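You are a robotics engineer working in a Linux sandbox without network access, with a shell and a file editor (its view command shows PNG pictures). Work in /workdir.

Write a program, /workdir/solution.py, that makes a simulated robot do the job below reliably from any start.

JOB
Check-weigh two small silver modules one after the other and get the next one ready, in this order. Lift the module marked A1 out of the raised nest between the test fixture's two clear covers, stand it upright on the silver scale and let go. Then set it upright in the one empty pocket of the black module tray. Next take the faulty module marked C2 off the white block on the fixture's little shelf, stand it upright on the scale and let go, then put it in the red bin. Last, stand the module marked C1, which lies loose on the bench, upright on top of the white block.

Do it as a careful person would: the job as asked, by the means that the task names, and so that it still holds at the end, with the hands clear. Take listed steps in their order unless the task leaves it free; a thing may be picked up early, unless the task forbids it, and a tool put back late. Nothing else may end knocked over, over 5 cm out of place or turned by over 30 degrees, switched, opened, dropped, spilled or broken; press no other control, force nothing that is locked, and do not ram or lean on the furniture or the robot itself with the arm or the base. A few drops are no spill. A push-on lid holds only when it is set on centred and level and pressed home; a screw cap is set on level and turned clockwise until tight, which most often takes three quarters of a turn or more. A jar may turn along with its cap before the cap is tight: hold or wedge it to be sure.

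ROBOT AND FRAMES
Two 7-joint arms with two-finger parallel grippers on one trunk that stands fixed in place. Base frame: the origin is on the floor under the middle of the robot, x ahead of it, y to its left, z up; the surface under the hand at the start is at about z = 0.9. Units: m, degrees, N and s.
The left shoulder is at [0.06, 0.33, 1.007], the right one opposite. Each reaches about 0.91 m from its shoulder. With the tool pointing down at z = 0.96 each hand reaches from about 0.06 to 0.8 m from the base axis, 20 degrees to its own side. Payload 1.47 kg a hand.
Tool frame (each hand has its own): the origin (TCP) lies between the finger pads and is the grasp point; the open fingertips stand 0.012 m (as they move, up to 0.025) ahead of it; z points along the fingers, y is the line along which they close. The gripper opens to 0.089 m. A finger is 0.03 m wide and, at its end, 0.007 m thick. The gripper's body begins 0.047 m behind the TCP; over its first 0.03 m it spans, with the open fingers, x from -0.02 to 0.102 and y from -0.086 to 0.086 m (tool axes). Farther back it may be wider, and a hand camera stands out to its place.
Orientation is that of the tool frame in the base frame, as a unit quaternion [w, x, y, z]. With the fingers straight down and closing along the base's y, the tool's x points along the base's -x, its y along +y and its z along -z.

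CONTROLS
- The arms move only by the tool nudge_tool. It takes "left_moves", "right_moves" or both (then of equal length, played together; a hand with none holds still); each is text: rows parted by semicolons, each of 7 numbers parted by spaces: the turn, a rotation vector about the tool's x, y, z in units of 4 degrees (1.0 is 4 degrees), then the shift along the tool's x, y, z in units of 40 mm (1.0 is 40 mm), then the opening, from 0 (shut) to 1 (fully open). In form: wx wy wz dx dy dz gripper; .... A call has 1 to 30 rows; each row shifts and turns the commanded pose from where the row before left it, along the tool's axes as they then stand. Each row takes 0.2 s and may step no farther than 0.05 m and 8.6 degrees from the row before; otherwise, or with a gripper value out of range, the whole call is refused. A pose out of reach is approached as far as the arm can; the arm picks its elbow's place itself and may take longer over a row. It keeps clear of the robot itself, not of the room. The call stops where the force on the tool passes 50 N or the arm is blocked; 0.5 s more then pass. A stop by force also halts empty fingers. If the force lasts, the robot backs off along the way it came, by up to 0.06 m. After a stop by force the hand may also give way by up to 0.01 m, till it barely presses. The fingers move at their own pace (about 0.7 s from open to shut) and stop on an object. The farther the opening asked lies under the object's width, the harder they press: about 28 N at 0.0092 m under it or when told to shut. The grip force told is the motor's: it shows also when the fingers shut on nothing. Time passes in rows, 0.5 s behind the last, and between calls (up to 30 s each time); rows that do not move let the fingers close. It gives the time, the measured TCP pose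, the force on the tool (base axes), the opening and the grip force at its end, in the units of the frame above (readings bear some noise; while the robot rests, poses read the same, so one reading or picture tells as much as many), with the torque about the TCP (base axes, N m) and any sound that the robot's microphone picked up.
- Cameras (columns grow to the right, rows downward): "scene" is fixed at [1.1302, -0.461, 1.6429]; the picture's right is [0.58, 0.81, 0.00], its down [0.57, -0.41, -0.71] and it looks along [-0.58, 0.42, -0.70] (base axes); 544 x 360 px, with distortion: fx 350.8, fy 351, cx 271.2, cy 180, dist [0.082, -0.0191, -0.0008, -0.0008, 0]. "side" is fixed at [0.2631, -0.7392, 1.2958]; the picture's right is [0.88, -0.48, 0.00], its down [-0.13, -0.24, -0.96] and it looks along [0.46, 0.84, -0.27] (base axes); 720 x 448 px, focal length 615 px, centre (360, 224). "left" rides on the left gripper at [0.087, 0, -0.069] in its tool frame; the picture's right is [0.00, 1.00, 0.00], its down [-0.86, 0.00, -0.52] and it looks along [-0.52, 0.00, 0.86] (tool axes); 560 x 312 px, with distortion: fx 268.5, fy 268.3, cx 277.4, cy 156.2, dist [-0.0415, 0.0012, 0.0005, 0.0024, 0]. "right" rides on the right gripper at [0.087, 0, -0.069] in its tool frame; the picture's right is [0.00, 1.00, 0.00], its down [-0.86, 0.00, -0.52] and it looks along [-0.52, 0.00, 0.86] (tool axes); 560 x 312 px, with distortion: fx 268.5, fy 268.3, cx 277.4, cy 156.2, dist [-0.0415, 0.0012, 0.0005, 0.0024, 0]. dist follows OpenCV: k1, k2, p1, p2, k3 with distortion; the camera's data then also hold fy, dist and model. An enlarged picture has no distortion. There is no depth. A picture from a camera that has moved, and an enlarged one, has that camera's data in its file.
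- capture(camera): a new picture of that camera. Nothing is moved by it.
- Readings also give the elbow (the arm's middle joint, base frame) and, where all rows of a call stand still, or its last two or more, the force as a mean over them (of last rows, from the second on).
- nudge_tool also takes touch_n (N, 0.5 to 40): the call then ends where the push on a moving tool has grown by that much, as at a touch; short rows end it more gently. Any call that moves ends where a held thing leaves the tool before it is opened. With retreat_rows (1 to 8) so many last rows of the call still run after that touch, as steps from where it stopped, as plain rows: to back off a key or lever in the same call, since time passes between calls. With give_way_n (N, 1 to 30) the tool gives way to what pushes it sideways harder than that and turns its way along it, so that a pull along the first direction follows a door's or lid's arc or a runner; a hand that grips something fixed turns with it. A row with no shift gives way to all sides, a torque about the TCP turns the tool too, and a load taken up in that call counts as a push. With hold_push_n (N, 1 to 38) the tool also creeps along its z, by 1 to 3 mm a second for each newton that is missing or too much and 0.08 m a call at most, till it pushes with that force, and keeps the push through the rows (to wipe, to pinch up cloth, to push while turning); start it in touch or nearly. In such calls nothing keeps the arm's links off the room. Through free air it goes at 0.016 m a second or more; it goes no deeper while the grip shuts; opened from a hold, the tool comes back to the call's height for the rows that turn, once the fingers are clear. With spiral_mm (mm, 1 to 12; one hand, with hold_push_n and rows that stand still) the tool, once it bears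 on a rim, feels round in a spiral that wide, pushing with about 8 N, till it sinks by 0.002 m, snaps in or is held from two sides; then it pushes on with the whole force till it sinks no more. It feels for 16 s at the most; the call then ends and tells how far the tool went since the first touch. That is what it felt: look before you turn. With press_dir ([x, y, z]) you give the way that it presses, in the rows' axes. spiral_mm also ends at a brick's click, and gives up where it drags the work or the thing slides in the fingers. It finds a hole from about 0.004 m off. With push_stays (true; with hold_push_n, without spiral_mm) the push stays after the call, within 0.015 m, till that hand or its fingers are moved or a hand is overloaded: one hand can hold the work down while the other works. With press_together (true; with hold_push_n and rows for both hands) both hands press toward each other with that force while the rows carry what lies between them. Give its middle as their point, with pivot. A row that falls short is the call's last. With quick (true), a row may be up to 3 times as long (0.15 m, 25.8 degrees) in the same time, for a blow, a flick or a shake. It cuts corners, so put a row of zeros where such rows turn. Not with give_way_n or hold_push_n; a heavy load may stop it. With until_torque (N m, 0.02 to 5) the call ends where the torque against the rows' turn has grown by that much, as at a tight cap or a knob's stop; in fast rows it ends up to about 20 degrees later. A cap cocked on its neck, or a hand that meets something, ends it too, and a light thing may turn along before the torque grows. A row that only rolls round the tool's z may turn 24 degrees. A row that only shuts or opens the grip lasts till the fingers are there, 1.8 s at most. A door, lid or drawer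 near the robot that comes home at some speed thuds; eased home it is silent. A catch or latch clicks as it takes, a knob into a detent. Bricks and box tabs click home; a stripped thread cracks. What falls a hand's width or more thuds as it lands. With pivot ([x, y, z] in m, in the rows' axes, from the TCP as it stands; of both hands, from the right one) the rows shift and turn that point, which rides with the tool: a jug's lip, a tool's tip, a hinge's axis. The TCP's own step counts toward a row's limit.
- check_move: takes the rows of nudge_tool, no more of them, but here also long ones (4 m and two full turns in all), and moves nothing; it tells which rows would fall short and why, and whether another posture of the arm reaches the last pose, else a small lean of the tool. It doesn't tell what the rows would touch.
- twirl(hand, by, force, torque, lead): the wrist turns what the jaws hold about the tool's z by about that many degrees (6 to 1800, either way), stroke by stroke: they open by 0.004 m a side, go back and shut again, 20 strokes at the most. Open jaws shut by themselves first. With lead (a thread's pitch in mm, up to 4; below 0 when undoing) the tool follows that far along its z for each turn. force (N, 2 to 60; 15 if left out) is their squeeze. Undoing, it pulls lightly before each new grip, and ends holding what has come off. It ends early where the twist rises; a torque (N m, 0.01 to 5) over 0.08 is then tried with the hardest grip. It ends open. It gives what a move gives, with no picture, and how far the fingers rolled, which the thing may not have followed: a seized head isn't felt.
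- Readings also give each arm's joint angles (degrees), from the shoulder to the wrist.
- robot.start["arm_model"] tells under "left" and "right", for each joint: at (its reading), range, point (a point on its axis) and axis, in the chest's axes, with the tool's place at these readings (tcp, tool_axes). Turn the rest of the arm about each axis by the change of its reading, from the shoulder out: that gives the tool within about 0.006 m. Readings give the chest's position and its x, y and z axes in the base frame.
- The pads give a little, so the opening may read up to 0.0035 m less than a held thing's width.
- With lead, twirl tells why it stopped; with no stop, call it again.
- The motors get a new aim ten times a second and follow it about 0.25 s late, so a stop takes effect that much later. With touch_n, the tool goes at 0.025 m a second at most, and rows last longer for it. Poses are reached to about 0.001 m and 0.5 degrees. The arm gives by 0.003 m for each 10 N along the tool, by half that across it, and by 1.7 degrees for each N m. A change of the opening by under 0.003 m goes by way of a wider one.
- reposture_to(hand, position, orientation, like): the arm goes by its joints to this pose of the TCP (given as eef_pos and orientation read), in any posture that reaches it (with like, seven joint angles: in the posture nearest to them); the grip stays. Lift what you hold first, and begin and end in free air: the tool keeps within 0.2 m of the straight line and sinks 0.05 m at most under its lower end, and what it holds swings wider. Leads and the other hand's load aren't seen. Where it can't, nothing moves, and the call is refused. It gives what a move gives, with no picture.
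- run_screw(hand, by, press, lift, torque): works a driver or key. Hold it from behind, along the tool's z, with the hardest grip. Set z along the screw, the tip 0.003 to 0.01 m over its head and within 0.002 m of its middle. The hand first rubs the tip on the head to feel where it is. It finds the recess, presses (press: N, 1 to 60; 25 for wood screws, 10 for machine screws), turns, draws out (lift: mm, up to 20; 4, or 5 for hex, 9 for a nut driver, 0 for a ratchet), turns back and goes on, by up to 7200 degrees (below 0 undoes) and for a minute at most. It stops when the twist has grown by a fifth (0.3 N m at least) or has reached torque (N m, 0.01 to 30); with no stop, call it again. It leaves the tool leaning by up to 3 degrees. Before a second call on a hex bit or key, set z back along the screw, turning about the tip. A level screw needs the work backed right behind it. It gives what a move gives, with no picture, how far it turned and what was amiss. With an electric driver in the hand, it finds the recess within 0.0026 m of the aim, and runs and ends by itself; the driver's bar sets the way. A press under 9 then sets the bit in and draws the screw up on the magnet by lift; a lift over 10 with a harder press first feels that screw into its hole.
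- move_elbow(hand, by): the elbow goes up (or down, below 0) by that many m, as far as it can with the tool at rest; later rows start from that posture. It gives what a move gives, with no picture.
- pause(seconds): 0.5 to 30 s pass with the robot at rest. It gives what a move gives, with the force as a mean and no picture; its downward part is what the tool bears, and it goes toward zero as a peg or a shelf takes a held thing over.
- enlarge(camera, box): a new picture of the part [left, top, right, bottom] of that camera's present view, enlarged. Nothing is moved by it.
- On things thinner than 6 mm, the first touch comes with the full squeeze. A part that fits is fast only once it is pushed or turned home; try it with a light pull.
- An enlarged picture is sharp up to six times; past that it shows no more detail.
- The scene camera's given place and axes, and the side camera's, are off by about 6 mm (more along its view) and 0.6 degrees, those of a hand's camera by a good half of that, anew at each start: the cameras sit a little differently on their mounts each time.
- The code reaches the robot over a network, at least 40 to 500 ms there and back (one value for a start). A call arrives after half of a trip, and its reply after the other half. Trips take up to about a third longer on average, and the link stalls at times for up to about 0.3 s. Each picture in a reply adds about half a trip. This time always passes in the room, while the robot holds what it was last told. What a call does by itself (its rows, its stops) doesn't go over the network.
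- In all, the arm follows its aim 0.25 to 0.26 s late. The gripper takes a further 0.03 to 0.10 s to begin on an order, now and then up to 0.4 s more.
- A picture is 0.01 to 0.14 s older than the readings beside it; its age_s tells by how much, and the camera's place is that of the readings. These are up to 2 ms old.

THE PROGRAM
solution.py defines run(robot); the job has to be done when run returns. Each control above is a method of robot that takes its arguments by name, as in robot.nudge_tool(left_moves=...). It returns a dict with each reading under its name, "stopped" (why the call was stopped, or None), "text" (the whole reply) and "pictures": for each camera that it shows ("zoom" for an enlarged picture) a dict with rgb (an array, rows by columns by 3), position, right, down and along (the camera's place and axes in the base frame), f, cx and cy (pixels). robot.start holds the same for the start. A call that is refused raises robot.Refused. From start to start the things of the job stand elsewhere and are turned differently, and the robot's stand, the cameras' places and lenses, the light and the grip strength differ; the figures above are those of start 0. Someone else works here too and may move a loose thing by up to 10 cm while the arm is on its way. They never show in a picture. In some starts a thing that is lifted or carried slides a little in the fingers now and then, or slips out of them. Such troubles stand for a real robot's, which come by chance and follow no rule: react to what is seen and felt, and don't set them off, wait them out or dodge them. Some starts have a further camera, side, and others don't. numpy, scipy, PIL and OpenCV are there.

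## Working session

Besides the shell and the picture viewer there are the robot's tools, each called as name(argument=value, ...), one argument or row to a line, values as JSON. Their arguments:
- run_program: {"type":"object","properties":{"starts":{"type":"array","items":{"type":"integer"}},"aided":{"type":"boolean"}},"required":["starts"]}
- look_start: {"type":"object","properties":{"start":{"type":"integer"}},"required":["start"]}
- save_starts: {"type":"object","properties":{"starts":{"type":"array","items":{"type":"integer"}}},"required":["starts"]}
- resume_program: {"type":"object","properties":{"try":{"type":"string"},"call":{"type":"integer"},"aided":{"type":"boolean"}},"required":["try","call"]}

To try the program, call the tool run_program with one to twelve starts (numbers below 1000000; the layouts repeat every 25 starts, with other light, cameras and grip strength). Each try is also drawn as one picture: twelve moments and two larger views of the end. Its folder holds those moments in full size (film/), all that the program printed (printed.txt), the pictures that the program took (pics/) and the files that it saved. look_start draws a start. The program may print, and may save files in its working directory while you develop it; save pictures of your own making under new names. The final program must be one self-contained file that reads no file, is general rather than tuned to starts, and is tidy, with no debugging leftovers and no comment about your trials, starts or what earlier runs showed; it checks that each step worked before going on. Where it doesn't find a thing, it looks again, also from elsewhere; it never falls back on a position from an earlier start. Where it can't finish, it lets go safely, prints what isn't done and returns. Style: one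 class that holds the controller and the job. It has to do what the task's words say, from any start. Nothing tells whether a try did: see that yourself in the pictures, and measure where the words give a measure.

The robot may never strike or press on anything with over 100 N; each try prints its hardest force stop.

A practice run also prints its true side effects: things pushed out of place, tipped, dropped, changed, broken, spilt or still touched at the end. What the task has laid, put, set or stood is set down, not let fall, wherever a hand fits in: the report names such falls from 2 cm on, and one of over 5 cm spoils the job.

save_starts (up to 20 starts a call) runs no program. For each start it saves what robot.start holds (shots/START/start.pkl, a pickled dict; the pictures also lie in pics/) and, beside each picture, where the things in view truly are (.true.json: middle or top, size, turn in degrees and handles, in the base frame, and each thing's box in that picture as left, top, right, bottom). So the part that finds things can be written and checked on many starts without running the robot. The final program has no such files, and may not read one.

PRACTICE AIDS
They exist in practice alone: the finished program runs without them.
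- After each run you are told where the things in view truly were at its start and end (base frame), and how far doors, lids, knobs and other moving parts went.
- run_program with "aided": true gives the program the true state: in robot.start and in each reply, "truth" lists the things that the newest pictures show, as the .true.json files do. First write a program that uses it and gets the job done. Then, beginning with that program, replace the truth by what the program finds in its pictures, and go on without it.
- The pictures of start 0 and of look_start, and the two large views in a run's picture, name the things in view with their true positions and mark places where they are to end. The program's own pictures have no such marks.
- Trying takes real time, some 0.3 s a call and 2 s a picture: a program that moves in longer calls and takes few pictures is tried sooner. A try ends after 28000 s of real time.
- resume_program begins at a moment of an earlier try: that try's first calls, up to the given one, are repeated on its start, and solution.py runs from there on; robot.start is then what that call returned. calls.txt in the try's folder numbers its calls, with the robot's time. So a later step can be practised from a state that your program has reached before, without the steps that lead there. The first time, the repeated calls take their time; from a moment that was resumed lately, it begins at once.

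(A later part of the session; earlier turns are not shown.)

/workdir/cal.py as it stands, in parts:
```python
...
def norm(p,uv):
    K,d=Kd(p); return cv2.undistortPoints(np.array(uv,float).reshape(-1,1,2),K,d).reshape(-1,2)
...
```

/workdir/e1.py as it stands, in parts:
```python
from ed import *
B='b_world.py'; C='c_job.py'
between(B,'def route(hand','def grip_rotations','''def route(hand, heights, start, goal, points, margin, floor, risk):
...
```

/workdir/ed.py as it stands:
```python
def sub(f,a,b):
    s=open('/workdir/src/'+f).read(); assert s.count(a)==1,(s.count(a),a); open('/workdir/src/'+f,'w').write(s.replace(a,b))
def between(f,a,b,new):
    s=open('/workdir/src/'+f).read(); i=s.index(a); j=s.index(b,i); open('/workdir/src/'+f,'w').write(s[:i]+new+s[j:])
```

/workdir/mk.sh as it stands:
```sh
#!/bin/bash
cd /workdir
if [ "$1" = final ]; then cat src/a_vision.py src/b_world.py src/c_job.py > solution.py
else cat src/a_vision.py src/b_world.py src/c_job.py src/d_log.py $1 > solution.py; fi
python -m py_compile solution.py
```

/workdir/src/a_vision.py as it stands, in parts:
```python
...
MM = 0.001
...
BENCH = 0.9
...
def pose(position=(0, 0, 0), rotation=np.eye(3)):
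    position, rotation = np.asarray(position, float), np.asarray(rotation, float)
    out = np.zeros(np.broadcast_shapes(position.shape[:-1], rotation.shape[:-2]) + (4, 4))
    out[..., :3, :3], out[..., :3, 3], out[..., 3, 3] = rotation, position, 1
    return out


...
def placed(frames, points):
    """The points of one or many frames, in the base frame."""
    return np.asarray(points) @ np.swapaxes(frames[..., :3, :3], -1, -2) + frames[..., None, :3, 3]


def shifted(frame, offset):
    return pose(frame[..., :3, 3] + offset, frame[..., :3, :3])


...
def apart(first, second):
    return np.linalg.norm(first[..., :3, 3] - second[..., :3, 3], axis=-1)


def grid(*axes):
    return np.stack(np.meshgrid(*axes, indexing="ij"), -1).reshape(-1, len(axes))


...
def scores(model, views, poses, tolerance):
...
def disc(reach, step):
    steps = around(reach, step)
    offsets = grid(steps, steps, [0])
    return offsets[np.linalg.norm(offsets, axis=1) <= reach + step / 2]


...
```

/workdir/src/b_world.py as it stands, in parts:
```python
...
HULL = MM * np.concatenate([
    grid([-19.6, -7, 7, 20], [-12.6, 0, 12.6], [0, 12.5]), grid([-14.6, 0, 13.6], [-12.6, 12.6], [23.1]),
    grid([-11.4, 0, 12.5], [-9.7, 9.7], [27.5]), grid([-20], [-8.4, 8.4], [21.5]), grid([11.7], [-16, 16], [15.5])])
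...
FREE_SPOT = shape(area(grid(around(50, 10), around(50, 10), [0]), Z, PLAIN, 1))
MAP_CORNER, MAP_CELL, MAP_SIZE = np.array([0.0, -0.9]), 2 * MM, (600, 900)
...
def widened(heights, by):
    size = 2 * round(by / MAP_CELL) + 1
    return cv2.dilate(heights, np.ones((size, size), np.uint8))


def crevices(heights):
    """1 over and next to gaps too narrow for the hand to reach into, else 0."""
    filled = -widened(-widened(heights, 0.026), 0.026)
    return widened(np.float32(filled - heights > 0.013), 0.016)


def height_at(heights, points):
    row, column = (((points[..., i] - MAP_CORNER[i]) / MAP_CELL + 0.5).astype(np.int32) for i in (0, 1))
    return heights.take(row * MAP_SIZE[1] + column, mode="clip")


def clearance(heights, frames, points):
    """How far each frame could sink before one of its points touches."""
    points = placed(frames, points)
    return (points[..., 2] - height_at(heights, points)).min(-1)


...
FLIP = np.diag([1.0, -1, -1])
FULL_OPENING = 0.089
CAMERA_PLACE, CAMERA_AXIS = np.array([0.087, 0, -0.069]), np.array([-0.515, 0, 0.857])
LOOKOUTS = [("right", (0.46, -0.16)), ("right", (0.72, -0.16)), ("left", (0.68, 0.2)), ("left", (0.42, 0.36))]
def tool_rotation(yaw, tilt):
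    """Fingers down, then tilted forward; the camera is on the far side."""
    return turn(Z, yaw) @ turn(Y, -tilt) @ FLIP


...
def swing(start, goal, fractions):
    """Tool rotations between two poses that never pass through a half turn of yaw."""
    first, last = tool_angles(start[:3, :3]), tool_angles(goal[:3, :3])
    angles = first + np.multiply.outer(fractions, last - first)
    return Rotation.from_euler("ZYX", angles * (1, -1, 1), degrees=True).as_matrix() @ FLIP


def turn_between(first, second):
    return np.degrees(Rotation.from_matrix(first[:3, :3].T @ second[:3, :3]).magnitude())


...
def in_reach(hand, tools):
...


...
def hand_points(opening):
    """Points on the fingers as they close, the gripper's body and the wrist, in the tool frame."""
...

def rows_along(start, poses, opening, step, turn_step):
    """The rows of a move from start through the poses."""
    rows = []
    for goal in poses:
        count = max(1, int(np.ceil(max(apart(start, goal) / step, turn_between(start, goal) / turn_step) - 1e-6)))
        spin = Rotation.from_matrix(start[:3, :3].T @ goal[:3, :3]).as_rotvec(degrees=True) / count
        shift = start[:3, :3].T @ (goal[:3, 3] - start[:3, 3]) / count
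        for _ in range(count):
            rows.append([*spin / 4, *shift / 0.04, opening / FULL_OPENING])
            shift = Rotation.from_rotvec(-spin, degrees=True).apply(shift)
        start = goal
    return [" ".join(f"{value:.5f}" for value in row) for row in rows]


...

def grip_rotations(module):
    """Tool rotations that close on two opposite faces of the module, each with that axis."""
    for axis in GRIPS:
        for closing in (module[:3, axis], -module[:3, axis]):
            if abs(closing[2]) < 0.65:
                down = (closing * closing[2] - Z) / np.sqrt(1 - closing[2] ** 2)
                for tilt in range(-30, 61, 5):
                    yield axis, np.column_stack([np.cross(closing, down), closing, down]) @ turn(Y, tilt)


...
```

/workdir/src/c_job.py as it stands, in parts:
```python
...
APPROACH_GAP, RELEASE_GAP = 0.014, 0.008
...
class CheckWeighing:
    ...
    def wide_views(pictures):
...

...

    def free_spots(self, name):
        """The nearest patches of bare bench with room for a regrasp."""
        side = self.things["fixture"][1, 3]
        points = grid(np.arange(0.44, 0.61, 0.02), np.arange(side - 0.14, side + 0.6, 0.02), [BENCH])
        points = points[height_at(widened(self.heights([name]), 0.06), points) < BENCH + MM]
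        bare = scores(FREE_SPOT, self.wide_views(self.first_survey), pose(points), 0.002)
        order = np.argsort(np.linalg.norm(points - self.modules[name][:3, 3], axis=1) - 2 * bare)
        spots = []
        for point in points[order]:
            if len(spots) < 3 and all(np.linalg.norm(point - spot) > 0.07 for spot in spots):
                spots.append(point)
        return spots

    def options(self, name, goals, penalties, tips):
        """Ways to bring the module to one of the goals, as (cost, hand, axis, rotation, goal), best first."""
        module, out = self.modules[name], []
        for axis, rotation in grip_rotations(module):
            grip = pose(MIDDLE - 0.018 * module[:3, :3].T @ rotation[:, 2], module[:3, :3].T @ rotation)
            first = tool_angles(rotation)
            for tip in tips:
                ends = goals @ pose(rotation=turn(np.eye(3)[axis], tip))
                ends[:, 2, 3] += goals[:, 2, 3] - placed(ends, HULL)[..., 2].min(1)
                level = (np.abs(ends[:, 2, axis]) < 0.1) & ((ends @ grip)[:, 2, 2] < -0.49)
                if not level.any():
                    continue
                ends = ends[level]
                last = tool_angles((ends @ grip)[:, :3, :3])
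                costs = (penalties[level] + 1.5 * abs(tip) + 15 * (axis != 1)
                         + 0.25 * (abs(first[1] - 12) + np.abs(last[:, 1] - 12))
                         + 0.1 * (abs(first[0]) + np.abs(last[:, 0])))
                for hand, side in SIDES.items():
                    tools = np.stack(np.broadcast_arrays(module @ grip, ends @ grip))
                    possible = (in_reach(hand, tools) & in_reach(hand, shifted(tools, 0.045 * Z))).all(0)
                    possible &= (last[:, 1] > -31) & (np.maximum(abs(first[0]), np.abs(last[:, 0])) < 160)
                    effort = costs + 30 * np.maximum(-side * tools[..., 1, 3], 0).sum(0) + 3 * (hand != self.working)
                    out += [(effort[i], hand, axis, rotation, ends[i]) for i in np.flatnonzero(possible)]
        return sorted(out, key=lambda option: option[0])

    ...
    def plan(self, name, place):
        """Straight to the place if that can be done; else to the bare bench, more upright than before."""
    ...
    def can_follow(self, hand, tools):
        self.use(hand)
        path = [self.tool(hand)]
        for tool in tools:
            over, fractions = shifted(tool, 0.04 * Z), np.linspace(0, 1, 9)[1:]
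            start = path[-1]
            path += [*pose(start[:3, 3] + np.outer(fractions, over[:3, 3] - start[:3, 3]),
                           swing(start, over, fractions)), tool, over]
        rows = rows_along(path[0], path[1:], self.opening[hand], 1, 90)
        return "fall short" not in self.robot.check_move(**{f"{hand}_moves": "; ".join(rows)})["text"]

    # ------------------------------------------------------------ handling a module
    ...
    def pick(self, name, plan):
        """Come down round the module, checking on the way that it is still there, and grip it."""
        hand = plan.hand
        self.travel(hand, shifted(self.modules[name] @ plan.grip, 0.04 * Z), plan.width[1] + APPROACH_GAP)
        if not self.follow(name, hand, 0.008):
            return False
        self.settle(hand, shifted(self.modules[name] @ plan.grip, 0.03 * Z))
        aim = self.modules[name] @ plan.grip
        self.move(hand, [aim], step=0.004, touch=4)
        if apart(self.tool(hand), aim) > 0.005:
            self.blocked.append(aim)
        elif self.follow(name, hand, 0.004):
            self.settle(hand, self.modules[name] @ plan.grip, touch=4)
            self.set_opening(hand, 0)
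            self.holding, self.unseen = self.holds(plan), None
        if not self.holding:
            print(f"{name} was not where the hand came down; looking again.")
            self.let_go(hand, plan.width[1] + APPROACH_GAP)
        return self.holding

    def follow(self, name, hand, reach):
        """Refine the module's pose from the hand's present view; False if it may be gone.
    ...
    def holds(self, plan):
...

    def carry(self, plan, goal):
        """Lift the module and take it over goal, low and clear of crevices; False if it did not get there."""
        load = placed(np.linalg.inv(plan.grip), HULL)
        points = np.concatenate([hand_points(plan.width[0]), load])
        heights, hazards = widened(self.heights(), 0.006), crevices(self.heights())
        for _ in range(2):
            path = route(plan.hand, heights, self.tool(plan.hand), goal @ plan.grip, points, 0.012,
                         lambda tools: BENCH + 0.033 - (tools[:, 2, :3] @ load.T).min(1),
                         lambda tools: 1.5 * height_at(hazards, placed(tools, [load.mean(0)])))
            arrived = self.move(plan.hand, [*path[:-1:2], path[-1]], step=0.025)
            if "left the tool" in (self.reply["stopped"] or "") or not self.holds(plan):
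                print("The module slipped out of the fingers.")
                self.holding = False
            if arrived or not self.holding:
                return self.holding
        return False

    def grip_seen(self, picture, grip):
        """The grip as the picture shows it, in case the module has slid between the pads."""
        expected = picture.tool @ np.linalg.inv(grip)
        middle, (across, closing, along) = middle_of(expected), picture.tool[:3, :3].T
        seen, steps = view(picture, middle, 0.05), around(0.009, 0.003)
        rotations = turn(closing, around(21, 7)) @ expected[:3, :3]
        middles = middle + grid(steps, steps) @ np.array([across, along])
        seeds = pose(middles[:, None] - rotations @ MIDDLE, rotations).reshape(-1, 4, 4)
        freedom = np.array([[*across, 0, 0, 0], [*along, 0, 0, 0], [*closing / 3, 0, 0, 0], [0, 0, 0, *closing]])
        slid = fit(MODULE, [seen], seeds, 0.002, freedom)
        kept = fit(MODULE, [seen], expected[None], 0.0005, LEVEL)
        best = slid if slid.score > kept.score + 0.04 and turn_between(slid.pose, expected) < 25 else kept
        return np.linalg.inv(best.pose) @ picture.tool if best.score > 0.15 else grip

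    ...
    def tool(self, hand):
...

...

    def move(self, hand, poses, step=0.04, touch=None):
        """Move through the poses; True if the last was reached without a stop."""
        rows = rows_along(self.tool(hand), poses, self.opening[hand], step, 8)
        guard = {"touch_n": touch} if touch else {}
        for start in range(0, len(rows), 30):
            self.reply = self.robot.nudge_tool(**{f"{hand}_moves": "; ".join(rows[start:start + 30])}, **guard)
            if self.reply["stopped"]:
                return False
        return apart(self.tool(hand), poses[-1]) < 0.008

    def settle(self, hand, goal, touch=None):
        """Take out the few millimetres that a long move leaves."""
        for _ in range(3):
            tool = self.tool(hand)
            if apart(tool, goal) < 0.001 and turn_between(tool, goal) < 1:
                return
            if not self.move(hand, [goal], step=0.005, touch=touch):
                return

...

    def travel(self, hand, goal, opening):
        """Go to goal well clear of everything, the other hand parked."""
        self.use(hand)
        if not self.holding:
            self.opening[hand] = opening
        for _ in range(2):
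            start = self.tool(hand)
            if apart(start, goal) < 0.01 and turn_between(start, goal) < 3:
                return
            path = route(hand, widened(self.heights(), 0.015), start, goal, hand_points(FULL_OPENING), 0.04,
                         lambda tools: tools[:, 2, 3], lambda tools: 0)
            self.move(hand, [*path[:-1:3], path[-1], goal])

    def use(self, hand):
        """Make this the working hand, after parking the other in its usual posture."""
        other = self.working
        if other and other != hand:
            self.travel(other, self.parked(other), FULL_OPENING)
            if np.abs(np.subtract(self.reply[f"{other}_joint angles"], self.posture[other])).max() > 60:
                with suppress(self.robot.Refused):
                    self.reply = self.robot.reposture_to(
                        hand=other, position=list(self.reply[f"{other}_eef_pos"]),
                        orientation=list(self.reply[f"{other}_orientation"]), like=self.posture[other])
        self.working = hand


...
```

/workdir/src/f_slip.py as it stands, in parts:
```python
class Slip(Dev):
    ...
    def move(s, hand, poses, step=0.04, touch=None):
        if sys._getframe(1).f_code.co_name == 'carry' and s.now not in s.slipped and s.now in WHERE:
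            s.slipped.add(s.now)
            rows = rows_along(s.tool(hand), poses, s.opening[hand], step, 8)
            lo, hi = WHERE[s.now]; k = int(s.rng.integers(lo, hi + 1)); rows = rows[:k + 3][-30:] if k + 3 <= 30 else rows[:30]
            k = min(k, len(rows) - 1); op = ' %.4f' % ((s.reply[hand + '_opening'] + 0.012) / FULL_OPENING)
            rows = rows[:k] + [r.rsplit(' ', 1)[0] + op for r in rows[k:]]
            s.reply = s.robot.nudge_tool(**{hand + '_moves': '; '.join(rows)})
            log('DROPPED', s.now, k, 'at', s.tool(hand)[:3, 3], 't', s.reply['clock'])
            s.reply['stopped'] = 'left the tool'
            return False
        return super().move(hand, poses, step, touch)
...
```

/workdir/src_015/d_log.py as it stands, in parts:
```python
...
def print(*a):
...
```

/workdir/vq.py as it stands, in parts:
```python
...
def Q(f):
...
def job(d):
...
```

run_program(
  starts=[18,24,20,5,7,12],
  aided=true,
)

```text
start 18: the program ran to its end; ended at 736 s after 332 calls; force stops 3, the hardest at 59 N; side effects: spare module tipped; spare module was dropped, not set down; picture: runs/016_start18/film.png
truly, at the start (base frame, m): small silver module middle [0.848, -0.229, 0.96], turned 90.0 degrees; bench scale pan top [0.502, -0.05, 0.918], turned -90.0 degrees; corner tray pocket top [0.624, 0.117, 0.904], turned -90.0 degrees; small silver module middle [0.649, -0.08, 0.987], turned 90.0 degrees; red reject bin top [0.404, 0.225, 0.902], turned -59.0 degrees; small silver module middle [0.531, -0.205, 0.914], turned 40.0 degrees; white setting block middle [0.649, -0.08, 0.964], turned 90.0 degrees; red reject bin middle [0.404, 0.225, 0.927], turned -59.0 degrees; bench scale middle [0.484, -0.05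, 0.909], turned -90.0 degrees; bench scale tare button middle [0.398, -0.105, 0.919], slid to -0.0 (shut 0.0, open 0.002); small silver module middle [0.624, 0.173, 0.918], turned -88.0 degrees; small silver module middle [0.624, 0.228, 0.918], turned -90.0 degrees; small silver module middle [0.624, 0.283, 0.918], turned -92.0 degrees; black module tray middle [0.654, 0.2, 0.906], turned -90.0 degrees
truly, at the end (base frame, m): small silver module middle [0.625, 0.117, 0.918], turned 91.0 degrees; bench scale pan top [0.498, -0.044, 0.918], turned -88.0 degrees; corner tray pocket top [0.624, 0.118, 0.904], turned -90.0 degrees; small silver module middle [0.703, 0.007, 0.917], turned 78.0 degrees; small silver module middle [0.53, -0.205, 0.914], turned 38.0 degrees; white setting block middle [0.649, -0.081, 0.964], turned 90.0 degrees; red reject bin middle [0.404, 0.225, 0.927], turned -59.0 degrees; small silver module middle [0.624, 0.283, 0.918], turned -92.0 degrees; bench scale tare button middle [0.396, -0.103, 0.919], slid to -0.0 (shut 0.0, open 0.002); small silver module middle [0.624, 0.228, 0.918], turned -90.0 degrees; green circuit board middle [0.64, 0.581, 0.91], turned 93.0 degrees
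truly, parts that move: bench scale tare button slides from 0 (shut) to 2 (open) mm: -0 at the start, -0 to -0 on the way, -0 at the end; insulation test cover turns from 0 (shut) to 100 (open) degrees: -0 at the start, -0 to -0 on the way, -0 at the end; right clamp lever turns from 0 (shut) to 59 (open) degrees: -0 at the start, -0 to -0 on the way, -0 at the end; right clamp bar turns from -3 (shut) to 90 (open) degrees: -1 at the start, -1 to -1 on the way, -1 at the end; programming cover turns from 0 (shut) to 100 (open) degrees: -0 at the start, -0 to -0 on the way, -0 at the end; test probe slides from 0 (shut) to 12 (open) mm: -0 at the start, -0 to -0 on the way, -0 at the end; red emergency stop slides from 0 (shut) to 8 (open) mm: 0 at the start, 0 to 0 on the way, 0 at the end; white reset key slides from 0 (shut) to 4 (open) mm: -0 at the start, -0 to -0 on the way, -0 at the end
The module slipped out of the fingers.
A1 rests at the scale.
The module slipped out of the fingers.
A1 rests at the tray.
The module slipped out of the fingers.
C2 was not where the hand came down; looking again.
C2 was not where the hand came down; looking again.
Not done: C2 to the scale. Stopped because C2 lies where it cannot be gripped.

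start 24: the program ran to its end; ended at 395 s after 203 calls; force stops 0; side effects: none; picture: runs/016_start24/film.png
truly, at the start (base frame, m): small silver module middle [0.848, -0.229, 0.96], turned 90.0 degrees; bench scale pan top [0.496, -0.05, 0.918], turned -90.0 degrees; corner tray pocket top [0.618, 0.118, 0.904], turned -90.0 degrees; small silver module middle [0.649, -0.079, 0.987], turned 90.0 degrees; red reject bin top [0.418, 0.248, 0.902], turned -94.0 degrees; small silver module middle [0.565, -0.214, 0.914], turned 95.0 degrees; white setting block middle [0.649, -0.079, 0.964], turned 90.0 degrees; bench scale tare button middle [0.392, -0.105, 0.919], slid to -0.0 (shut 0.0, open 0.002); bench scale middle [0.478, -0.05, 0.909], turned -90.0 degrees; red reject bin middle [0.418, 0.248, 0.927], turned -94.0 degrees
truly, at the end (base frame, m): small silver module middle [0.618, 0.119, 0.918], turned 90.0 degrees; bench scale pan top [0.496, -0.05, 0.918], turned -90.0 degrees; corner tray pocket top [0.618, 0.118, 0.904], turned -90.0 degrees; small silver module middle [0.49, -0.05, 0.932], turned 179.0 degrees; red reject bin top [0.418, 0.248, 0.902], turned -94.0 degrees; small silver module middle [0.565, -0.214, 0.914], turned 95.0 degrees; white setting block middle [0.649, -0.079, 0.964], turned 90.0 degrees; red reject bin middle [0.418, 0.248, 0.927], turned -94.0 degrees; small silver module middle [0.618, 0.283, 0.918], turned -92.0 degrees; bench scale tare button middle [0.392, -0.105, 0.919], slid to -0.0 (shut 0.0, open 0.002); small silver module middle [0.618, 0.228, 0.918], turned -90.0 degrees; green circuit board middle [0.634, 0.581, 0.91], turned 93.0 degrees
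truly, parts that move: bench scale tare button slides from 0 (shut) to 2 (open) mm: -0 at the start, -0 to -0 on the way, -0 at the end; insulation test cover turns from 0 (shut) to 100 (open) degrees: -0 at the start, -0 to -0 on the way, -0 at the end; right clamp lever turns from 0 (shut) to 59 (open) degrees: -0 at the start, -0 to -0 on the way, -0 at the end; right clamp bar turns from -3 (shut) to 90 (open) degrees: -1 at the start, -1 to -1 on the way, -1 at the end; programming cover turns from 0 (shut) to 100 (open) degrees: -0 at the start, -0 to -0 on the way, -0 at the end; test probe slides from 0 (shut) to 12 (open) mm: -0 at the start, -0 to -0 on the way, -0 at the end; red emergency stop slides from 0 (shut) to 8 (open) mm: 0 at the start, 0 to 0 on the way, 0 at the end; white reset key slides from 0 (shut) to 4 (open) mm: -0 at the start, -0 to -0 on the way, -0 at the end
The module slipped out of the fingers.
A1 rests at the scale.
A1 rests at the tray.
The module slipped out of the fingers.
C2 rests at the scale.
Done: A1 and C2 are weighed, A1 is in the tray, C2 in the bin and C1 on the block.

start 20: the program ran to its end; ended at 655 s after 244 calls; force stops 0; side effects: spare module tipped; spare module was dropped, not set down; picture: runs/016_start20/film.png
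truly, at the start (base frame, m): small silver module middle [0.898, -0.229, 0.96], turned 90.0 degrees; bench scale pan top [0.549, -0.05, 0.918], turned -90.0 degrees; corner tray pocket top [0.671, 0.118, 0.904], turned -90.0 degrees; small silver module middle [0.699, -0.079, 0.987], turned 90.0 degrees; red reject bin top [0.473, 0.181, 0.902], turned -103.0 degrees; small silver module middle [0.598, -0.226, 0.914], turned -98.0 degrees; white setting block middle [0.699, -0.079, 0.964], turned 90.0 degrees; bench scale tare button middle [0.445, -0.105, 0.919], slid to -0.0 (shut 0.0, open 0.002); red reject bin middle [0.473, 0.181, 0.927], turned -103.0 degrees; bench scale middle [0.531, -0.05, 0.909], turned -90.0 degrees; small silver module middle [0.671, 0.173, 0.918], turned -88.0 degrees; small silver module middle [0.671, 0.228, 0.918], turned -90.0 degrees; small silver module middle [0.671, 0.283, 0.918], turned -92.0 degrees
truly, at the end (base frame, m): small silver module middle [0.671, 0.119, 0.918], turned 90.0 degrees; bench scale pan top [0.549, -0.05, 0.918], turned -90.0 degrees; corner tray pocket top [0.671, 0.118, 0.904], turned -90.0 degrees; small silver module middle [0.768, 0.003, 0.917], turned -78.0 degrees; small silver module middle [0.598, -0.226, 0.914], turned -98.0 degrees; white setting block middle [0.698, -0.08, 0.964], turned 90.0 degrees; red reject bin middle [0.473, 0.181, 0.927], turned -103.0 degrees; bench scale tare button middle [0.445, -0.105, 0.919], slid to -0.0 (shut 0.0, open 0.002)
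truly, parts that move: bench scale tare button slides from 0 (shut) to 2 (open) mm: -0 at the start, -0 to -0 on the way, -0 at the end; right clamp lever turns from 0 (shut) to 59 (open) degrees: -0 at the start, -0 to -0 on the way, -0 at the end; insulation test cover turns from 0 (shut) to 100 (open) degrees: -0 at the start, -0 to -0 on the way, -0 at the end; right clamp bar turns from -3 (shut) to 90 (open) degrees: -1 at the start, -1 to -1 on the way, -1 at the end; programming cover turns from 0 (shut) to 100 (open) degrees: -0 at the start, -0 to -0 on the way, -0 at the end; red emergency stop slides from 0 (shut) to 8 (open) mm: 0 at the start, 0 to 0 on the way, 0 at the end; test probe slides from 0 (shut) to 12 (open) mm: -0 at the start, -0 to -0 on the way, -0 at the end; left clamp lever turns from 0 (shut) to 59 (open) degrees: -0 at the start, -0 to -0 on the way, -0 at the end
The module slipped out of the fingers.
A1 rests at the scale.
A1 rests at the tray.
The module slipped out of the fingers.
C2 was not where the hand came down; looking again.
Not done: C2 to the scale. Stopped because C2 lies where it cannot be gripped.

start 5: the program ran to its end; ended at 1154 s after 597 calls; force stops 0; side effects: spare module tipped; picture: runs/016_start5/film.png
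truly, at the start (base frame, m): small silver module middle [0.898, -0.229, 0.96], turned 90.0 degrees; bench scale pan top [0.564, -0.05, 0.918], turned -90.0 degrees; corner tray pocket top [0.686, 0.117, 0.904], turned -90.0 degrees; small silver module middle [0.699, -0.08, 0.987], turned 90.0 degrees; red reject bin top [0.367, 0.158, 0.902], turned 5.0 degrees; small silver module middle [0.596, -0.22, 0.914], turned 90.0 degrees; white setting block middle [0.699, -0.08, 0.964], turned 90.0 degrees; red reject bin middle [0.367, 0.158, 0.927], turned 5.0 degrees; bench scale tare button middle [0.46, -0.105, 0.919], slid to -0.0 (shut 0.0, open 0.002); bench scale middle [0.546, -0.05, 0.909], turned -90.0 degrees; small silver module middle [0.686, 0.173, 0.918], turned -88.0 degrees
truly, at the end (base frame, m): small silver module middle [0.683, 0.118, 0.918], turned 90.0 degrees; bench scale pan top [0.564, -0.05, 0.918], turned -90.0 degrees; corner tray pocket top [0.686, 0.117, 0.904], turned -90.0 degrees; small silver module middle [0.526, 0.171, 0.915], turned 90.0 degrees; red reject bin top [0.366, 0.158, 0.902], turned 5.0 degrees; small silver module middle [0.596, -0.22, 0.914], turned 90.0 degrees; white setting block middle [0.699, -0.08, 0.964], turned 90.0 degrees; red reject bin middle [0.366, 0.158, 0.927], turned 5.0 degrees; bench scale tare button middle [0.46, -0.105, 0.919], slid to -0.0 (shut 0.0, open 0.002)
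truly, parts that move: bench scale tare button slides from 0 (shut) to 2 (open) mm: -0 at the start, -0 to -0 on the way, -0 at the end; right clamp lever turns from 0 (shut) to 59 (open) degrees: -0 at the start, -0 to -0 on the way, -0 at the end; insulation test cover turns from 0 (shut) to 100 (open) degrees: -0 at the start, -0 to -0 on the way, -0 at the end; right clamp bar turns from -3 (shut) to 90 (open) degrees: -1 at the start, -1 to -1 on the way, -1 at the end; programming cover turns from 0 (shut) to 100 (open) degrees: -0 at the start, -0 to -0 on the way, -0 at the end; red emergency stop slides from 0 (shut) to 8 (open) mm: 0 at the start, 0 to 0 on the way, 0 at the end; white reset key slides from 0 (shut) to 4 (open) mm: -0 at the start, -0 to -0 on the way, -0 at the end; test probe slides from 0 (shut) to 12 (open) mm: -0 at the start, -0 to -0 on the way, -0 at the end
The module slipped out of the fingers.
A1 was not where the hand came down; looking again.
A1 rests at the scale.
A1 rests at the tray.
The module slipped out of the fingers.
The module slipped out of the fingers.
C2 was not where the hand came down; looking again.
Not done: C2 to the scale. Stopped because C2 did not come to rest at the scale.

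start 7: the program ran to its end; ended at 523 s after 245 calls; force stops 0; side effects: none; picture: runs/016_start7/film.png
truly, at the start (base frame, m): small silver module middle [0.848, -0.229, 0.96], turned 90.0 degrees; bench scale pan top [0.503, -0.05, 0.918], turned -90.0 degrees; corner tray pocket top [0.625, 0.118, 0.904], turned -90.0 degrees; small silver module middle [0.649, -0.079, 0.987], turned 90.0 degrees; red reject bin top [0.39, 0.171, 0.902], turned 120.0 degrees; small silver module middle [0.555, -0.218, 0.914], turned -165.0 degrees; white setting block middle [0.649, -0.079, 0.964], turned 90.0 degrees; red reject bin middle [0.39, 0.171, 0.927], turned 120.0 degrees; bench scale middle [0.485, -0.05, 0.909], turned -90.0 degrees; bench scale tare button middle [0.399, -0.105, 0.919], slid to -0.0 (shut 0.0, open 0.002); small silver module middle [0.625, 0.173, 0.918], turned -88.0 degrees; small silver module middle [0.625, 0.228, 0.918], turned -90.0 degrees; small silver module middle [0.625, 0.283, 0.918], turned -92.0 degrees; black module tray middle [0.655, 0.2, 0.906], turned -90.0 degrees; small silver module middle [0.685, 0.118, 0.918], turned -87.0 degrees; small silver module middle [0.685, 0.173, 0.918], turned -89.0 degrees
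truly, at the end (base frame, m): small silver module middle [0.624, 0.119, 0.918], turned 90.0 degrees; bench scale pan top [0.503, -0.05, 0.918], turned -90.0 degrees; corner tray pocket top [0.625, 0.118, 0.904], turned -90.0 degrees; small silver module middle [0.497, -0.049, 0.932], turned -89.0 degrees; small silver module middle [0.555, -0.218, 0.914], turned -165.0 degrees; white setting block middle [0.654, -0.081, 0.964], turned 85.0 degrees; red reject bin middle [0.39, 0.171, 0.927], turned 120.0 degrees; small silver module middle [0.625, 0.283, 0.918], turned -92.0 degrees; bench scale tare button middle [0.399, -0.105, 0.919], slid to -0.0 (shut 0.0, open 0.002); small silver module middle [0.625, 0.228, 0.918], turned -90.0 degrees
truly, parts that move: bench scale tare button slides from 0 (shut) to 2 (open) mm: -0 at the start, -0 to -0 on the way, -0 at the end; insulation test cover turns from 0 (shut) to 100 (open) degrees: -0 at the start, -0 to -0 on the way, -0 at the end; right clamp lever turns from 0 (shut) to 59 (open) degrees: -0 at the start, -0 to -0 on the way, -0 at the end; right clamp bar turns from -3 (shut) to 90 (open) degrees: -1 at the start, -1 to -1 on the way, -1 at the end; programming cover turns from 0 (shut) to 100 (open) degrees: -0 at the start, -0 to -0 on the way, -0 at the end; test probe slides from 0 (shut) to 12 (open) mm: -0 at the start, -0 to -0 on the way, -0 at the end; red emergency stop slides from 0 (shut) to 8 (open) mm: 0 at the start, 0 to 0 on the way, 0 at the end; white reset key slides from 0 (shut) to 4 (open) mm: -0 at the start, -0 to -0 on the way, -0 at the end
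The module slipped out of the fingers.
A1 rests at the scale.
A1 rests at the tray.
The module slipped out of the fingers.
C2 rests at the scale.
Done: A1 and C2 are weighed, A1 is in the tray, C2 in the bin and C1 on the block.

start 12: the program ran to its end; ended at 964 s after 349 calls; force stops 0; side effects: spare module tipped; spare module was dropped, not set down; picture: runs/016_start12/film.png
truly, at the start (base frame, m): small silver module middle [0.848, -0.229, 0.96], turned 90.0 degrees; bench scale pan top [0.5, -0.05, 0.918], turned -90.0 degrees; corner tray pocket top [0.622, 0.117, 0.904], turned -90.0 degrees; small silver module middle [0.649, -0.08, 0.987], turned 90.0 degrees; red reject bin top [0.369, 0.159, 0.902], turned 82.0 degrees; small silver module middle [0.55, -0.206, 0.914], turned 111.0 degrees; white setting block middle [0.649, -0.08, 0.964], turned 90.0 degrees; red reject bin middle [0.369, 0.159, 0.927], turned 82.0 degrees; bench scale middle [0.482, -0.05, 0.909], turned -90.0 degrees; bench scale tare button middle [0.396, -0.105, 0.919], slid to -0.0 (shut 0.0, open 0.002); small silver module middle [0.622, 0.173, 0.918], turned -88.0 degrees; small silver module middle [0.622, 0.228, 0.918], turned -90.0 degrees; small silver module middle [0.622, 0.283, 0.918], turned -92.0 degrees; black module tray middle [0.652, 0.2, 0.906], turned -90.0 degrees; small silver module middle [0.682, 0.118, 0.918], turned -87.0 degrees; small silver module middle [0.682, 0.173, 0.918], turned -89.0 degrees
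truly, at the end (base frame, m): small silver module middle [0.62, 0.116, 0.918], turned 90.0 degrees; bench scale pan top [0.5, -0.05, 0.918], turned -90.0 degrees; corner tray pocket top [0.622, 0.117, 0.904], turned -90.0 degrees; small silver module middle [0.668, -0.032, 0.917], turned -25.0 degrees; red reject bin top [0.369, 0.159, 0.902], turned 82.0 degrees; small silver module middle [0.55, -0.206, 0.914], turned 111.0 degrees; white setting block middle [0.649, -0.08, 0.964], turned 90.0 degrees; red reject bin middle [0.369, 0.159, 0.927], turned 82.0 degrees; small silver module middle [0.622, 0.282, 0.918], turned -92.0 degrees; bench scale tare button middle [0.396, -0.105, 0.919], slid to -0.0 (shut 0.0, open 0.002); small silver module middle [0.622, 0.227, 0.918], turned -90.0 degrees
truly, parts that move: bench scale tare button slides from 0 (shut) to 2 (open) mm: -0 at the start, -0 to -0 on the way, -0 at the end; insulation test cover turns from 0 (shut) to 100 (open) degrees: -0 at the start, -0 to -0 on the way, -0 at the end; right clamp lever turns from 0 (shut) to 59 (open) degrees: -0 at the start, -0 to -0 on the way, -0 at the end; right clamp bar turns from -3 (shut) to 90 (open) degrees: -1 at the start, -1 to -1 on the way, -1 at the end; programming cover turns from 0 (shut) to 100 (open) degrees: -0 at the start, -0 to -0 on the way, -0 at the end; test probe slides from 0 (shut) to 12 (open) mm: -0 at the start, -0 to -0 on the way, -0 at the end; red emergency stop slides from 0 (shut) to 8 (open) mm: 0 at the start, 0 to 0 on the way, 0 at the end; white reset key slides from 0 (shut) to 4 (open) mm: -0 at the start, -0 to -0 on the way, -0 at the end
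The module slipped out of the fingers.
A1 rests at the scale.
A1 rests at the tray.
The module slipped out of the fingers.
Not done: C2 to the scale. Stopped because C2 was not found.
```

```bash
cd /workdir && for s in 18 20 12 5; do echo == $s; sed -n '/DROPPED (.C2/,$p' runs/016_start$s/log.txt | grep -E 'LOCATED|PLAN|PICK False|MOVE|touch move|INHAND|DROPPED' | sed 's/  */ /g; s/tips .*//; s/array//' | cut -c1-175 | head -34; done
```

```text
== 18
DROPPED ('C2', 'scale') 2 at [0.611 0.009 1.011] t 309.7
LOCATED C2 [0.703 0.006 0.916] yaw 79 lean 91 true [0.703, 0.007, 0.917] yaw -12 tilt 90 err [ 0.3 -0.5 -0.8] t 402.6
PLAN C2 scale right ASIDE w 0.039 tool [-13. 15. 6.] -> [-0. 14. 0.] goal [ 0.44 -0.208 0.916] lean 90 
 MOVE move right err [-215.5 -44.1 338.4] at [ 0.482 -0.04 1.323] (None, ([ 34, 26, 18, 22, -24, 118, 46]), []) F [-0.2, 0.1, -0.6] t 445.3
 MOVE move right err [-127.6 -189.4 -56.8] at [ 0.57 -0.185 0.928] ('stopped in row 12 (right hand): the force on the tool passed its limit at 50 N (the readings are from afte
PICK False op 0.0585 true [0.703, 0.007, 0.917] yaw -12 tilt 90 err [ 0.3 -0.5 -0.8] [ 14 4 3 125 -5 35 31]
LOCATED C2 [0.703 0.006 0.916] yaw 78 lean 90 true [0.703, 0.007, 0.917] yaw -12 tilt 90 err [ 0.2 -0.6 -1. ] t 503.2
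PLAN C2 scale right ASIDE w 0.039 tool [-14. 15. 6.] -> [-0. 15. -0.] goal [ 0.44 -0.208 0.916] lean 90 
 MOVE move right err [-217.5 -43.4 338.1] at [ 0.48 -0.039 1.322] (None, ([-123, -30, 117, 21, 32, 119, 34]), []) F [0.4, -0.6, -0.2] t 545.5
 MOVE move right err [-124.5 -190.2 -62.6] at [ 0.574 -0.186 0.922] ('stopped in row 12 (right hand): the force on the tool passed its limit at 54 N (the readings are from aft
 MOVE move right err [ -99.6 -150.9 -46.3] at [ 0.598 -0.146 0.928] ('stopped in row 15 (right hand): the force on the tool passed its limit at 59 N (the readings are from aft
 touch move right err [ -99.8 -150.7 -16.2] at [ 0.598 -0.146 0.928] F [0.1, -2.0, 1.3] t 558.3
 MOVE move right err [ -7. 1.2 -11.4] at [ 0.591 -0.145 0.957] (None, ([-39, 20, 66, 111, -31, 51, 52]), []) F [-9.4, 0.6, -12.9] t 560.8
PICK False op 0.0526 true [0.703, 0.007, 0.917] yaw -12 tilt 90 err [ 0.2 -0.6 -1. ] [-39 20 66 111 -31 51 52]
 MOVE move right err [ 6.1 -1.1 6.3] at [ 0.422 -0.05 1.119] (None, ([-18, -40, 49, 124, 16, 54, 27]), []) F [0.3, 0.0, -0.1] t 564.1
TRUE MOVED bench scale [ 0.484 -0.05 0.909] -> [ 0.48 -0.044 0.909] -88.0
LOCATED C2 [0.703 0.006 0.916] yaw 78 lean 90 true [0.703, 0.007, 0.917] yaw -12 tilt 90 err [ 0.2 -0.6 -0.9] t 605.1
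PLAN C2 scale right ASIDE w 0.039 tool [-13. 15. 6.] -> [-0. 15. 0.] goal [ 0.44 -0.208 0.916] lean 90 
 touch move right err [-0.4 0. 17.5] at [0.691 0.007 0.955] F [0.2, -0.3, 0.4] t 650.3
PICK False op 0.0536 true [0.703, 0.007, 0.917] yaw -12 tilt 90 err [ 1. -0.6 -0.9] [-123 -50 126 60 37 70 25]
LOCATED C2 [0.703 0.006 0.916] yaw 78 lean 90 true [0.703, 0.007, 0.917] yaw -12 tilt 90 err [ 0.1 -0.7 -1. ] t 701.9
== 20
DROPPED ('C2', 'scale') 3 at [0.675 0.007 0.991] t 398.3
LOCATED C2 [0.77 0.003 0.917] yaw -168 lean 76 true [0.768, 0.003, 0.917] yaw -168 tilt 76 err [ 1.6 -0.5 0.4] t 512.8
PLAN C2 scale right ASIDE w 0.027 tool [ 5. 24. 15.] -> [-0. 26. 0.] goal [ 0.5 -0.21 0.916] lean 90 
 touch move right err [1.7 0.7 9. ] at [ 0.752 -0.006 0.946] F [0.5, 0.7, 1.0] t 553.9
PICK False op 0.0439 true [0.768, 0.003, 0.917] yaw -168 tilt 76 err [1.7 0.3 0.4] [ 2 46 35 65 -23 48 26]
LOCATED C2 [0.768 0.003 0.917] yaw -168 lean 76 true [0.768, 0.003, 0.917] yaw -168 tilt 76 err [ 0.4 0.3 -0.4] t 618.8
== 12
DROPPED ('C2', 'scale') 2 at [0.637 0.008 1.006] t 249.6
== 5
DROPPED ('C2', 'scale') 3 at [0.655 0.004 0.999] t 350.5
LOCATED C2 [0.692 0.053 0.919] yaw 104 lean 89 true [0.691, 0.053, 0.92] yaw -264 tilt 90 err [ 0.7 0.3 -0.9] t 399.2
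PLAN C2 scale left ASIDE w 0.027 tool [ 6. 15. -1.] -> [-0. 15. -0.] goal [0.58 0.111 0.92 ] lean 90 
INHAND shift [ -1.3 0.8 -21.2] turn 10 lean 90 true [0.577, 0.101, 0.934] yaw -270 tilt 90 err [-0. -0.1 -2.4]
 touch move left err [ 0.3 -0.1 8.4] at [0.584 0.097 0.955] F [0.4, -1.4, 0.6] t 442.4
LOCATED C2 [0.581 0.098 0.919] yaw -40 lean 90 true [0.58, 0.097, 0.92] yaw -270 tilt 90 err [ 1. 0.7 -1.1] t 493.6
PLAN C2 scale left ASIDE w 0.027 tool [ 0. 10. 0.] -> [-0. 10. -0.] goal [0.58 0.111 0.92 ] lean 90 
LOCATED C2 [0.577 0.112 0.912] yaw -100 lean 178 true [0.576, 0.111, 0.914] yaw 80 tilt 180 err [ 1. 0.9 -1.9] t 576.5
PLAN C2 scale left ASIDE w 0.039 tool [-11. 60. 2.] -> [ -0. -28. 0.] goal [0.54 0.171 0.916] lean 90 
INHAND shift [0. 0. 0.] turn 0 lean 90 true [0.527, 0.171, 0.949] yaw 53 tilt 91 err [-1.8 -0.2 -0.2]
 touch move left err [0.9 0.4 9.7] at [0.548 0.171 0.932] F [0.0, 0.2, 0.6] t 613.5
LOCATED C2 [0.529 0.174 0.914] yaw -89 lean 90 true [0.529, 0.173, 0.915] yaw 0 tilt 90 err [ 0.2 0.8 -1.3] t 664.3
PLAN C2 scale left ASIDE w 0.039 tool [ 8. 50. -10.] -> [ -0. -20. 0.] goal [0.54 0.171 0.904] lean 20 
 touch move left err [-0.5 0.5 7.8] at [0.521 0.176 0.943] F [0.2, 0.4, 0.4] t 690.6
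PICK False op 0.0538 true [0.529, 0.173, 0.915] yaw 0 tilt 90 err [ 0.8 0.2 -1.3] [ 39 -17 -24 145 -92 13 102]
LOCATED C2 [0.529 0.174 0.914] yaw -89 lean 91 true [0.529, 0.173, 0.915] yaw 0 tilt 90 err [ 0.4 0.8 -1.4] t 739.1
PLAN C2 scale left ASIDE w 0.039 tool [ 2. 10. -6.] -> [-0. 9. 0.] goal [0.54 0.171 0.916] lean 90 
INHAND shift [ 1.1 0.4 -0. ] turn 1 lean 90 true [0.528, 0.171, 0.95] yaw -36 tilt 89 err [-0.6 0.8 -0.6]
 touch move left err [-0.5 -0.1 8.9] at [0.536 0.171 0.935] F [0.1, 0.8, 0.2] t 778.9
LOCATED C2 [0.526 0.173 0.914] yaw -89 lean 91 true [0.526, 0.172, 0.915] yaw 1 tilt 90 err [-0.1 1.2 -1.2] t 834.0
PLAN C2 scale left ASIDE w 0.039 tool [ 2. 10. -7.] -> [-0. 9. -0.] goal [0.54 0.171 0.916] lean 90 
INHAND shift [-1.1 0.3 -1.7] turn 0 lean 89 true [0.526, 0.169, 0.949] yaw -58 tilt 89 err [-0.9 0.8 -1.7]
 touch move left err [0.4 0.4 7.9] at [0.538 0.171 0.936] F [0.7, 0.1, 0.7] t 881.7
LOCATED C2 [0.527 0.174 0.914] yaw -89 lean 90 true [0.527, 0.173, 0.915] yaw 1 tilt 90 err [ 0.5 0.7 -1.3] t 934.4
PLAN C2 scale left ASIDE w 0.039 tool [ 2. 10. -7.] -> [-0. 10. 0.] goal [0.54 0.171 0.916] lean 90 
INHAND shift [ 0.1 -0.3 0. ] turn 0 lean 90 true [0.528, 0.171, 0.949] yaw -138 tilt 90 err [-0.1 -0.2 -0.3]
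 touch move left err [0.3 0.5 9.4] at [0.535 0.172 0.936] F [-0.3, -0.6, 1.3] t 973.6
LOCATED C2 [0.527 0.174 0.914] yaw -90 lean 91 true [0.527, 0.173, 0.915] yaw 0 tilt 90 err [ 0.1 1. -1.3] t 1026.7
PLAN C2 scale left ASIDE w 0.039 tool [ 2. 15. -7.] -> [-0. 14. -0.] goal [0.54 0.171 0.916] lean 90 
INHAND shift [ 0.2 -0. 0. ] turn 1 lean 90 true [0.526, 0.17, 0.95] yaw -64 tilt 89 err [ 0.8 0. -0.5]
 touch move left err [ 0.1 -0.7 9.4] at [0.534 0.17 0.937] F [0.4, 0.7, -0.5] t 1063.3
LOCATED C2 [0.526 0.173 0.914] yaw -89 lean 91 true [0.526, 0.172, 0.915] yaw 1 tilt 90 err [ 0.2 0.8 -1.4] t 1114.4
PLAN C2 scale left ASIDE w 0.039 tool [ 3. 15. -7.] -> [-0. 14. 0.] goal [0.54 0.171 0.916] lean 90 
INHAND shift [-0.3 0.1 0. ] turn 0 lean 90 true [0.527, 0.171, 0.951] yaw -55 tilt 89 err [-0.9 0.3 -2.1]
```

```bash
cd /workdir && cat > e2.py <<'E'
from ed import *
B='b_world.py'; C='c_job.py'
between(B,'def crevices','def height_at','')
between(B,'def rows_along','def grip_rotations','''def in_steps(start, poses, step, turn_step):
    """The poses, with as many between them as it takes to keep every step this short."""
    steps = []
    for goal in poses:
        count = max(1, int(np.ceil(max(apart(start, goal) / step, turn_between(start, goal) / turn_step) - 1e-6)))
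        fractions = np.arange(1, count + 1)[:, None] / count
        spin = Rotation.from_matrix(start[:3, :3].T @ goal[:3, :3]).as_rotvec()
        steps += [*pose(start[:3, 3] + fractions * (goal - start)[:3, 3],
                        start[:3, :3] @ Rotation.from_rotvec(fractions * spin).as_matrix())]
        start = goal
    return steps


def rows_along(start, poses, opening):
    """The text of a move from start through the poses, one row each."""
    steps = np.linalg.inv([start, *poses[:-1]]) @ poses
    rows = np.column_stack([Rotation.from_matrix(steps[:, :3, :3]).as_rotvec(degrees=True) / 4,
                            steps[:, :3, 3] / 0.04, np.full(len(steps), opening / FULL_OPENING)])
    return "; ".join(" ".join(f"{value:.5f}" for value in row) for row in rows)


def route(hand, heights, start, goal, points, berth, margin, floor):
    """Tool poses from over start to over goal that keep the points low, but margin above everything.

    Things are given as much of the berth as both ends allow; floor gives the least heights for a row of poses.
    """
    while berth > MAP_CELL and clearance(widened(heights, berth), np.array([start, goal]), points).min() < -0.06:
        berth /= 2
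    heights, begin, end = widened(heights, berth), start[:3, 3], goal[:3, 3]
    length = np.linalg.norm((end - begin)[:2])
    fractions = np.linspace(0, 1, 3 + int(max(length / 0.012, turn_between(start, goal) / 3)))
    rotations, best = swing(start, goal, fractions), (np.inf, None)
    for bulge in disc(min(0.12, length / 2), 0.03):
        positions = begin + np.outer(fractions, end - begin) + np.outer(1 - np.abs(2 * fractions - 1), bulge)
        travelled = np.append(0, np.cumsum(np.linalg.norm(np.diff(positions[:, :2], axis=0), axis=1)))
        path = pose(positions, rotations)
        needed = positions[:, 2] + margin - clearance(heights, path, points)
        gaps = np.maximum(np.abs(travelled - travelled[:, None]) - 0.025, 0)
        levels = np.maximum((needed - 1.2 * gaps).max(1), floor(path))
        path[:, 2, 3] = np.minimum(levels, max(begin[2], end[2], CEILING))
        cost = levels.mean() + levels.max() / 2 + travelled[-1] / 8 + np.mean(~in_reach(hand, path))
        best = min(best, (cost, path), key=lambda entry: entry[0])
    return best[1]


''')
sub(B,'FULL_OPENING = 0.089\n','FULL_OPENING, CEILING = 0.089, BENCH + 0.25\n')
between(C,'    def carry(self','    def grip_seen','''    def carry(self, plan, goal):
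        """Lift the module and take it over goal by a low way; False if it did not get there."""
        load = placed(np.linalg.inv(plan.grip), HULL)
        points = np.concatenate([hand_points(plan.width[0]), load])
        for _ in range(2):
            path = route(plan.hand, self.heights(), self.tool(plan.hand), goal @ plan.grip, points, 0.006, 0.012,
                         lambda tools: BENCH + 0.033 - (tools[:, 2, :3] @ load.T).min(1))
            arrived = self.move(plan.hand, [*path[:-1:2], path[-1]], step=0.025)
            if "left the tool" in (self.reply["stopped"] or "") or not self.holds(plan):
                print("The module slipped out of the fingers.")
                self.holding = False
            if arrived or not self.holding:
                return self.holding
        return False

''')
between(C,'    def move(self','    def settle','''    def move(self, hand, poses, step=0.04, touch=None):
        """Move through the poses; False where a stop or the arm's reach cuts that short."""
        guard = {"touch_n": touch} if touch else {}
        while len(poses):
            steps = in_steps(self.tool(hand), poses, step, 8)
            leg, poses = steps[:30], steps[30:]
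            rows = rows_along(self.tool(hand), leg, self.opening[hand])
            self.reply = self.robot.nudge_tool(**{f"{hand}_moves": rows}, **guard)
            if self.reply["stopped"] or apart(self.tool(hand), leg[-1]) > 0.008:
                return False
        return True

''')
between(C,'    def travel(self','    def use(self','''    def travel(self, hand, goal, opening):
        """Go to goal well clear of everything, the other hand parked; False if the hand does not get there."""
        self.use(hand)
        if not self.holding:
            self.opening[hand] = opening
        for _ in range(3):
            start = self.tool(hand)
            if apart(start, goal) < 0.01 and turn_between(start, goal) < 3:
                return True
            path = route(hand, self.heights(), start, goal, hand_points(FULL_OPENING), 0.015, 0.04,
                         lambda tools: tools[:, 2, 3])
            self.move(hand, [*path[:-1:3], path[-1], goal])
        return apart(self.tool(hand), goal) < 0.015

''')
sub(C,'''        rows = rows_along(path[0], path[1:], self.opening[hand], 1, 90)
        return "fall short" not in self.robot.check_move(**{f"{hand}_moves": "; ".join(rows)})["text"]
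''','''        rows = rows_along(path[0], path[1:], self.opening[hand])
        return "fall short" not in self.robot.check_move(**{f"{hand}_moves": rows})["text"]
''')
sub(C,'''        hand = plan.hand
        self.travel(hand, shifted(self.modules[name] @ plan.grip, 0.04 * Z), plan.width[1] + APPROACH_GAP)
        if not self.follow(name, hand, 0.008):
''','''        hand, aim = plan.hand, self.modules[name] @ plan.grip
        if not self.travel(hand, shifted(aim, 0.04 * Z), plan.width[1] + APPROACH_GAP):
            self.blocked.append(aim)
            return False
        if not self.follow(name, hand, 0.008):
''')
between(C,'    def free_spots','    def options','''    def free_spots(self, name):
        """Other patches of bare bench, near ones with room for the wrist on the robot's side first."""
        side, here = self.things["fixture"][1, 3], self.modules[name][:3, 3]
        heights = widened(self.heights([name]), 0.06)
        points = grid(np.arange(0.44, 0.61, 0.02), np.arange(side - 0.14, side + 0.6, 0.02), [BENCH])
        points = points[height_at(heights, points) < BENCH + MM]
        bare = scores(FREE_SPOT, self.wide_views(self.first_survey), pose(points), 0.002)
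        cramped = height_at(widened(heights, 0.04), points - 0.14 * X) > BENCH + 0.03
        spots = [here]
        for point in points[np.argsort(np.linalg.norm(points - here, axis=1) - 2 * bare + 0.4 * cramped)]:
            if len(spots) < 4 and all(np.linalg.norm(point - spot) > 0.06 for spot in spots):
                spots.append(point)
        return spots[1:]

''')
E
python e2.py && python - <<'E'
import re
s=open('/workdir/src/f_slip.py').read()
s=s.replace("rows = rows_along(s.tool(hand), poses, s.opening[hand], step, 8)","rows = rows_along(s.tool(hand), in_steps(s.tool(hand), poses, step, 8), s.opening[hand]).split('; ')")
open('/workdir/src/f_slip.py','w').write(s)
E
cat > t17.py <<'E'
from vq import *
a=pose((0.3,0.1,1.2),tool_rotation(10,20)); b=pose((0.6,-0.1,1.0),tool_rotation(-60,50)); c=shifted(b,0.1*Z)
st=in_steps(a,[b,c],0.04,8); r=np.array([x.split() for x in rows_along(a,st,0.05).split('; ')],float); T=a
for row in r: T=T@pose(row[3:6]*0.04,Rotation.from_rotvec(row[:3]*4,degrees=True).as_matrix())
print(len(r),np.abs(T-c).max(),len(in_steps(a,st,0.04,8)),r[0],rows_along(a,in_steps(a,[a,a],.04,8),0))
for run in ('runs/016_start5','runs/016_start18','runs/016_start12','runs/016_start20'):
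    P,d=Q(sorted(glob.glob(run+'/q*follow_pick.pkl'))[-1]); j=job(d); j.first_survey=[Q(glob.glob(run+'/q%03d_*'%n)[0])[0] for n in (1,2,3,4)]
    print(run,j.modules['C2'][:3,3],np.array(j.free_spots('C2')).round(2).tolist())
E
python t17.py
```

```text
14 2.498873968082016e-06 14 [-0.922  0.594  1.317  0.401  0.566  0.63   0.562] -0.00000 -0.00000 -0.00000 0.00000 0.00000 0.00000 0.00000; -0.00000 -0.00000 -0.00000 0.00000 0.00000 0.00000 0.00000
runs/016_start5 [0.54  0.172 0.914] [[0.52, 0.35, 0.9], [0.58, 0.35, 0.9], [0.44, 0.35, 0.9]]
runs/016_start18 [0.717 0.004 0.916] [[0.44, -0.21, 0.9], [0.54, -0.31, 0.9], [0.54, -0.37, 0.9]]
runs/016_start12 [ 0.649 -0.079  0.973] [[0.44, -0.21, 0.9], [0.44, -0.27, 0.9], [0.52, -0.31, 0.9]]
runs/016_start20 [ 0.772 -0.011  0.914] [[0.5, -0.21, 0.9], [0.58, -0.33, 0.9], [0.5, -0.27, 0.9]]
```

```bash
cd /workdir && ./mk.sh && cat sc.py
```

```text
import sys,re,collections,numpy as np
D=collections.defaultdict(list)
for r in sys.argv[1:]:
    for l in open(r+'/log.txt'):
        m=re.match(r'\s+fit (\S+) (\w+) (-?[\d.]+)',l)
        if m: D[m[1]+' '+m[2]].append(float(m[3]))
for k,v in sorted(D.items()): v=np.sort(v); print(k,len(v),v[:5],'med',np.median(v))
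```

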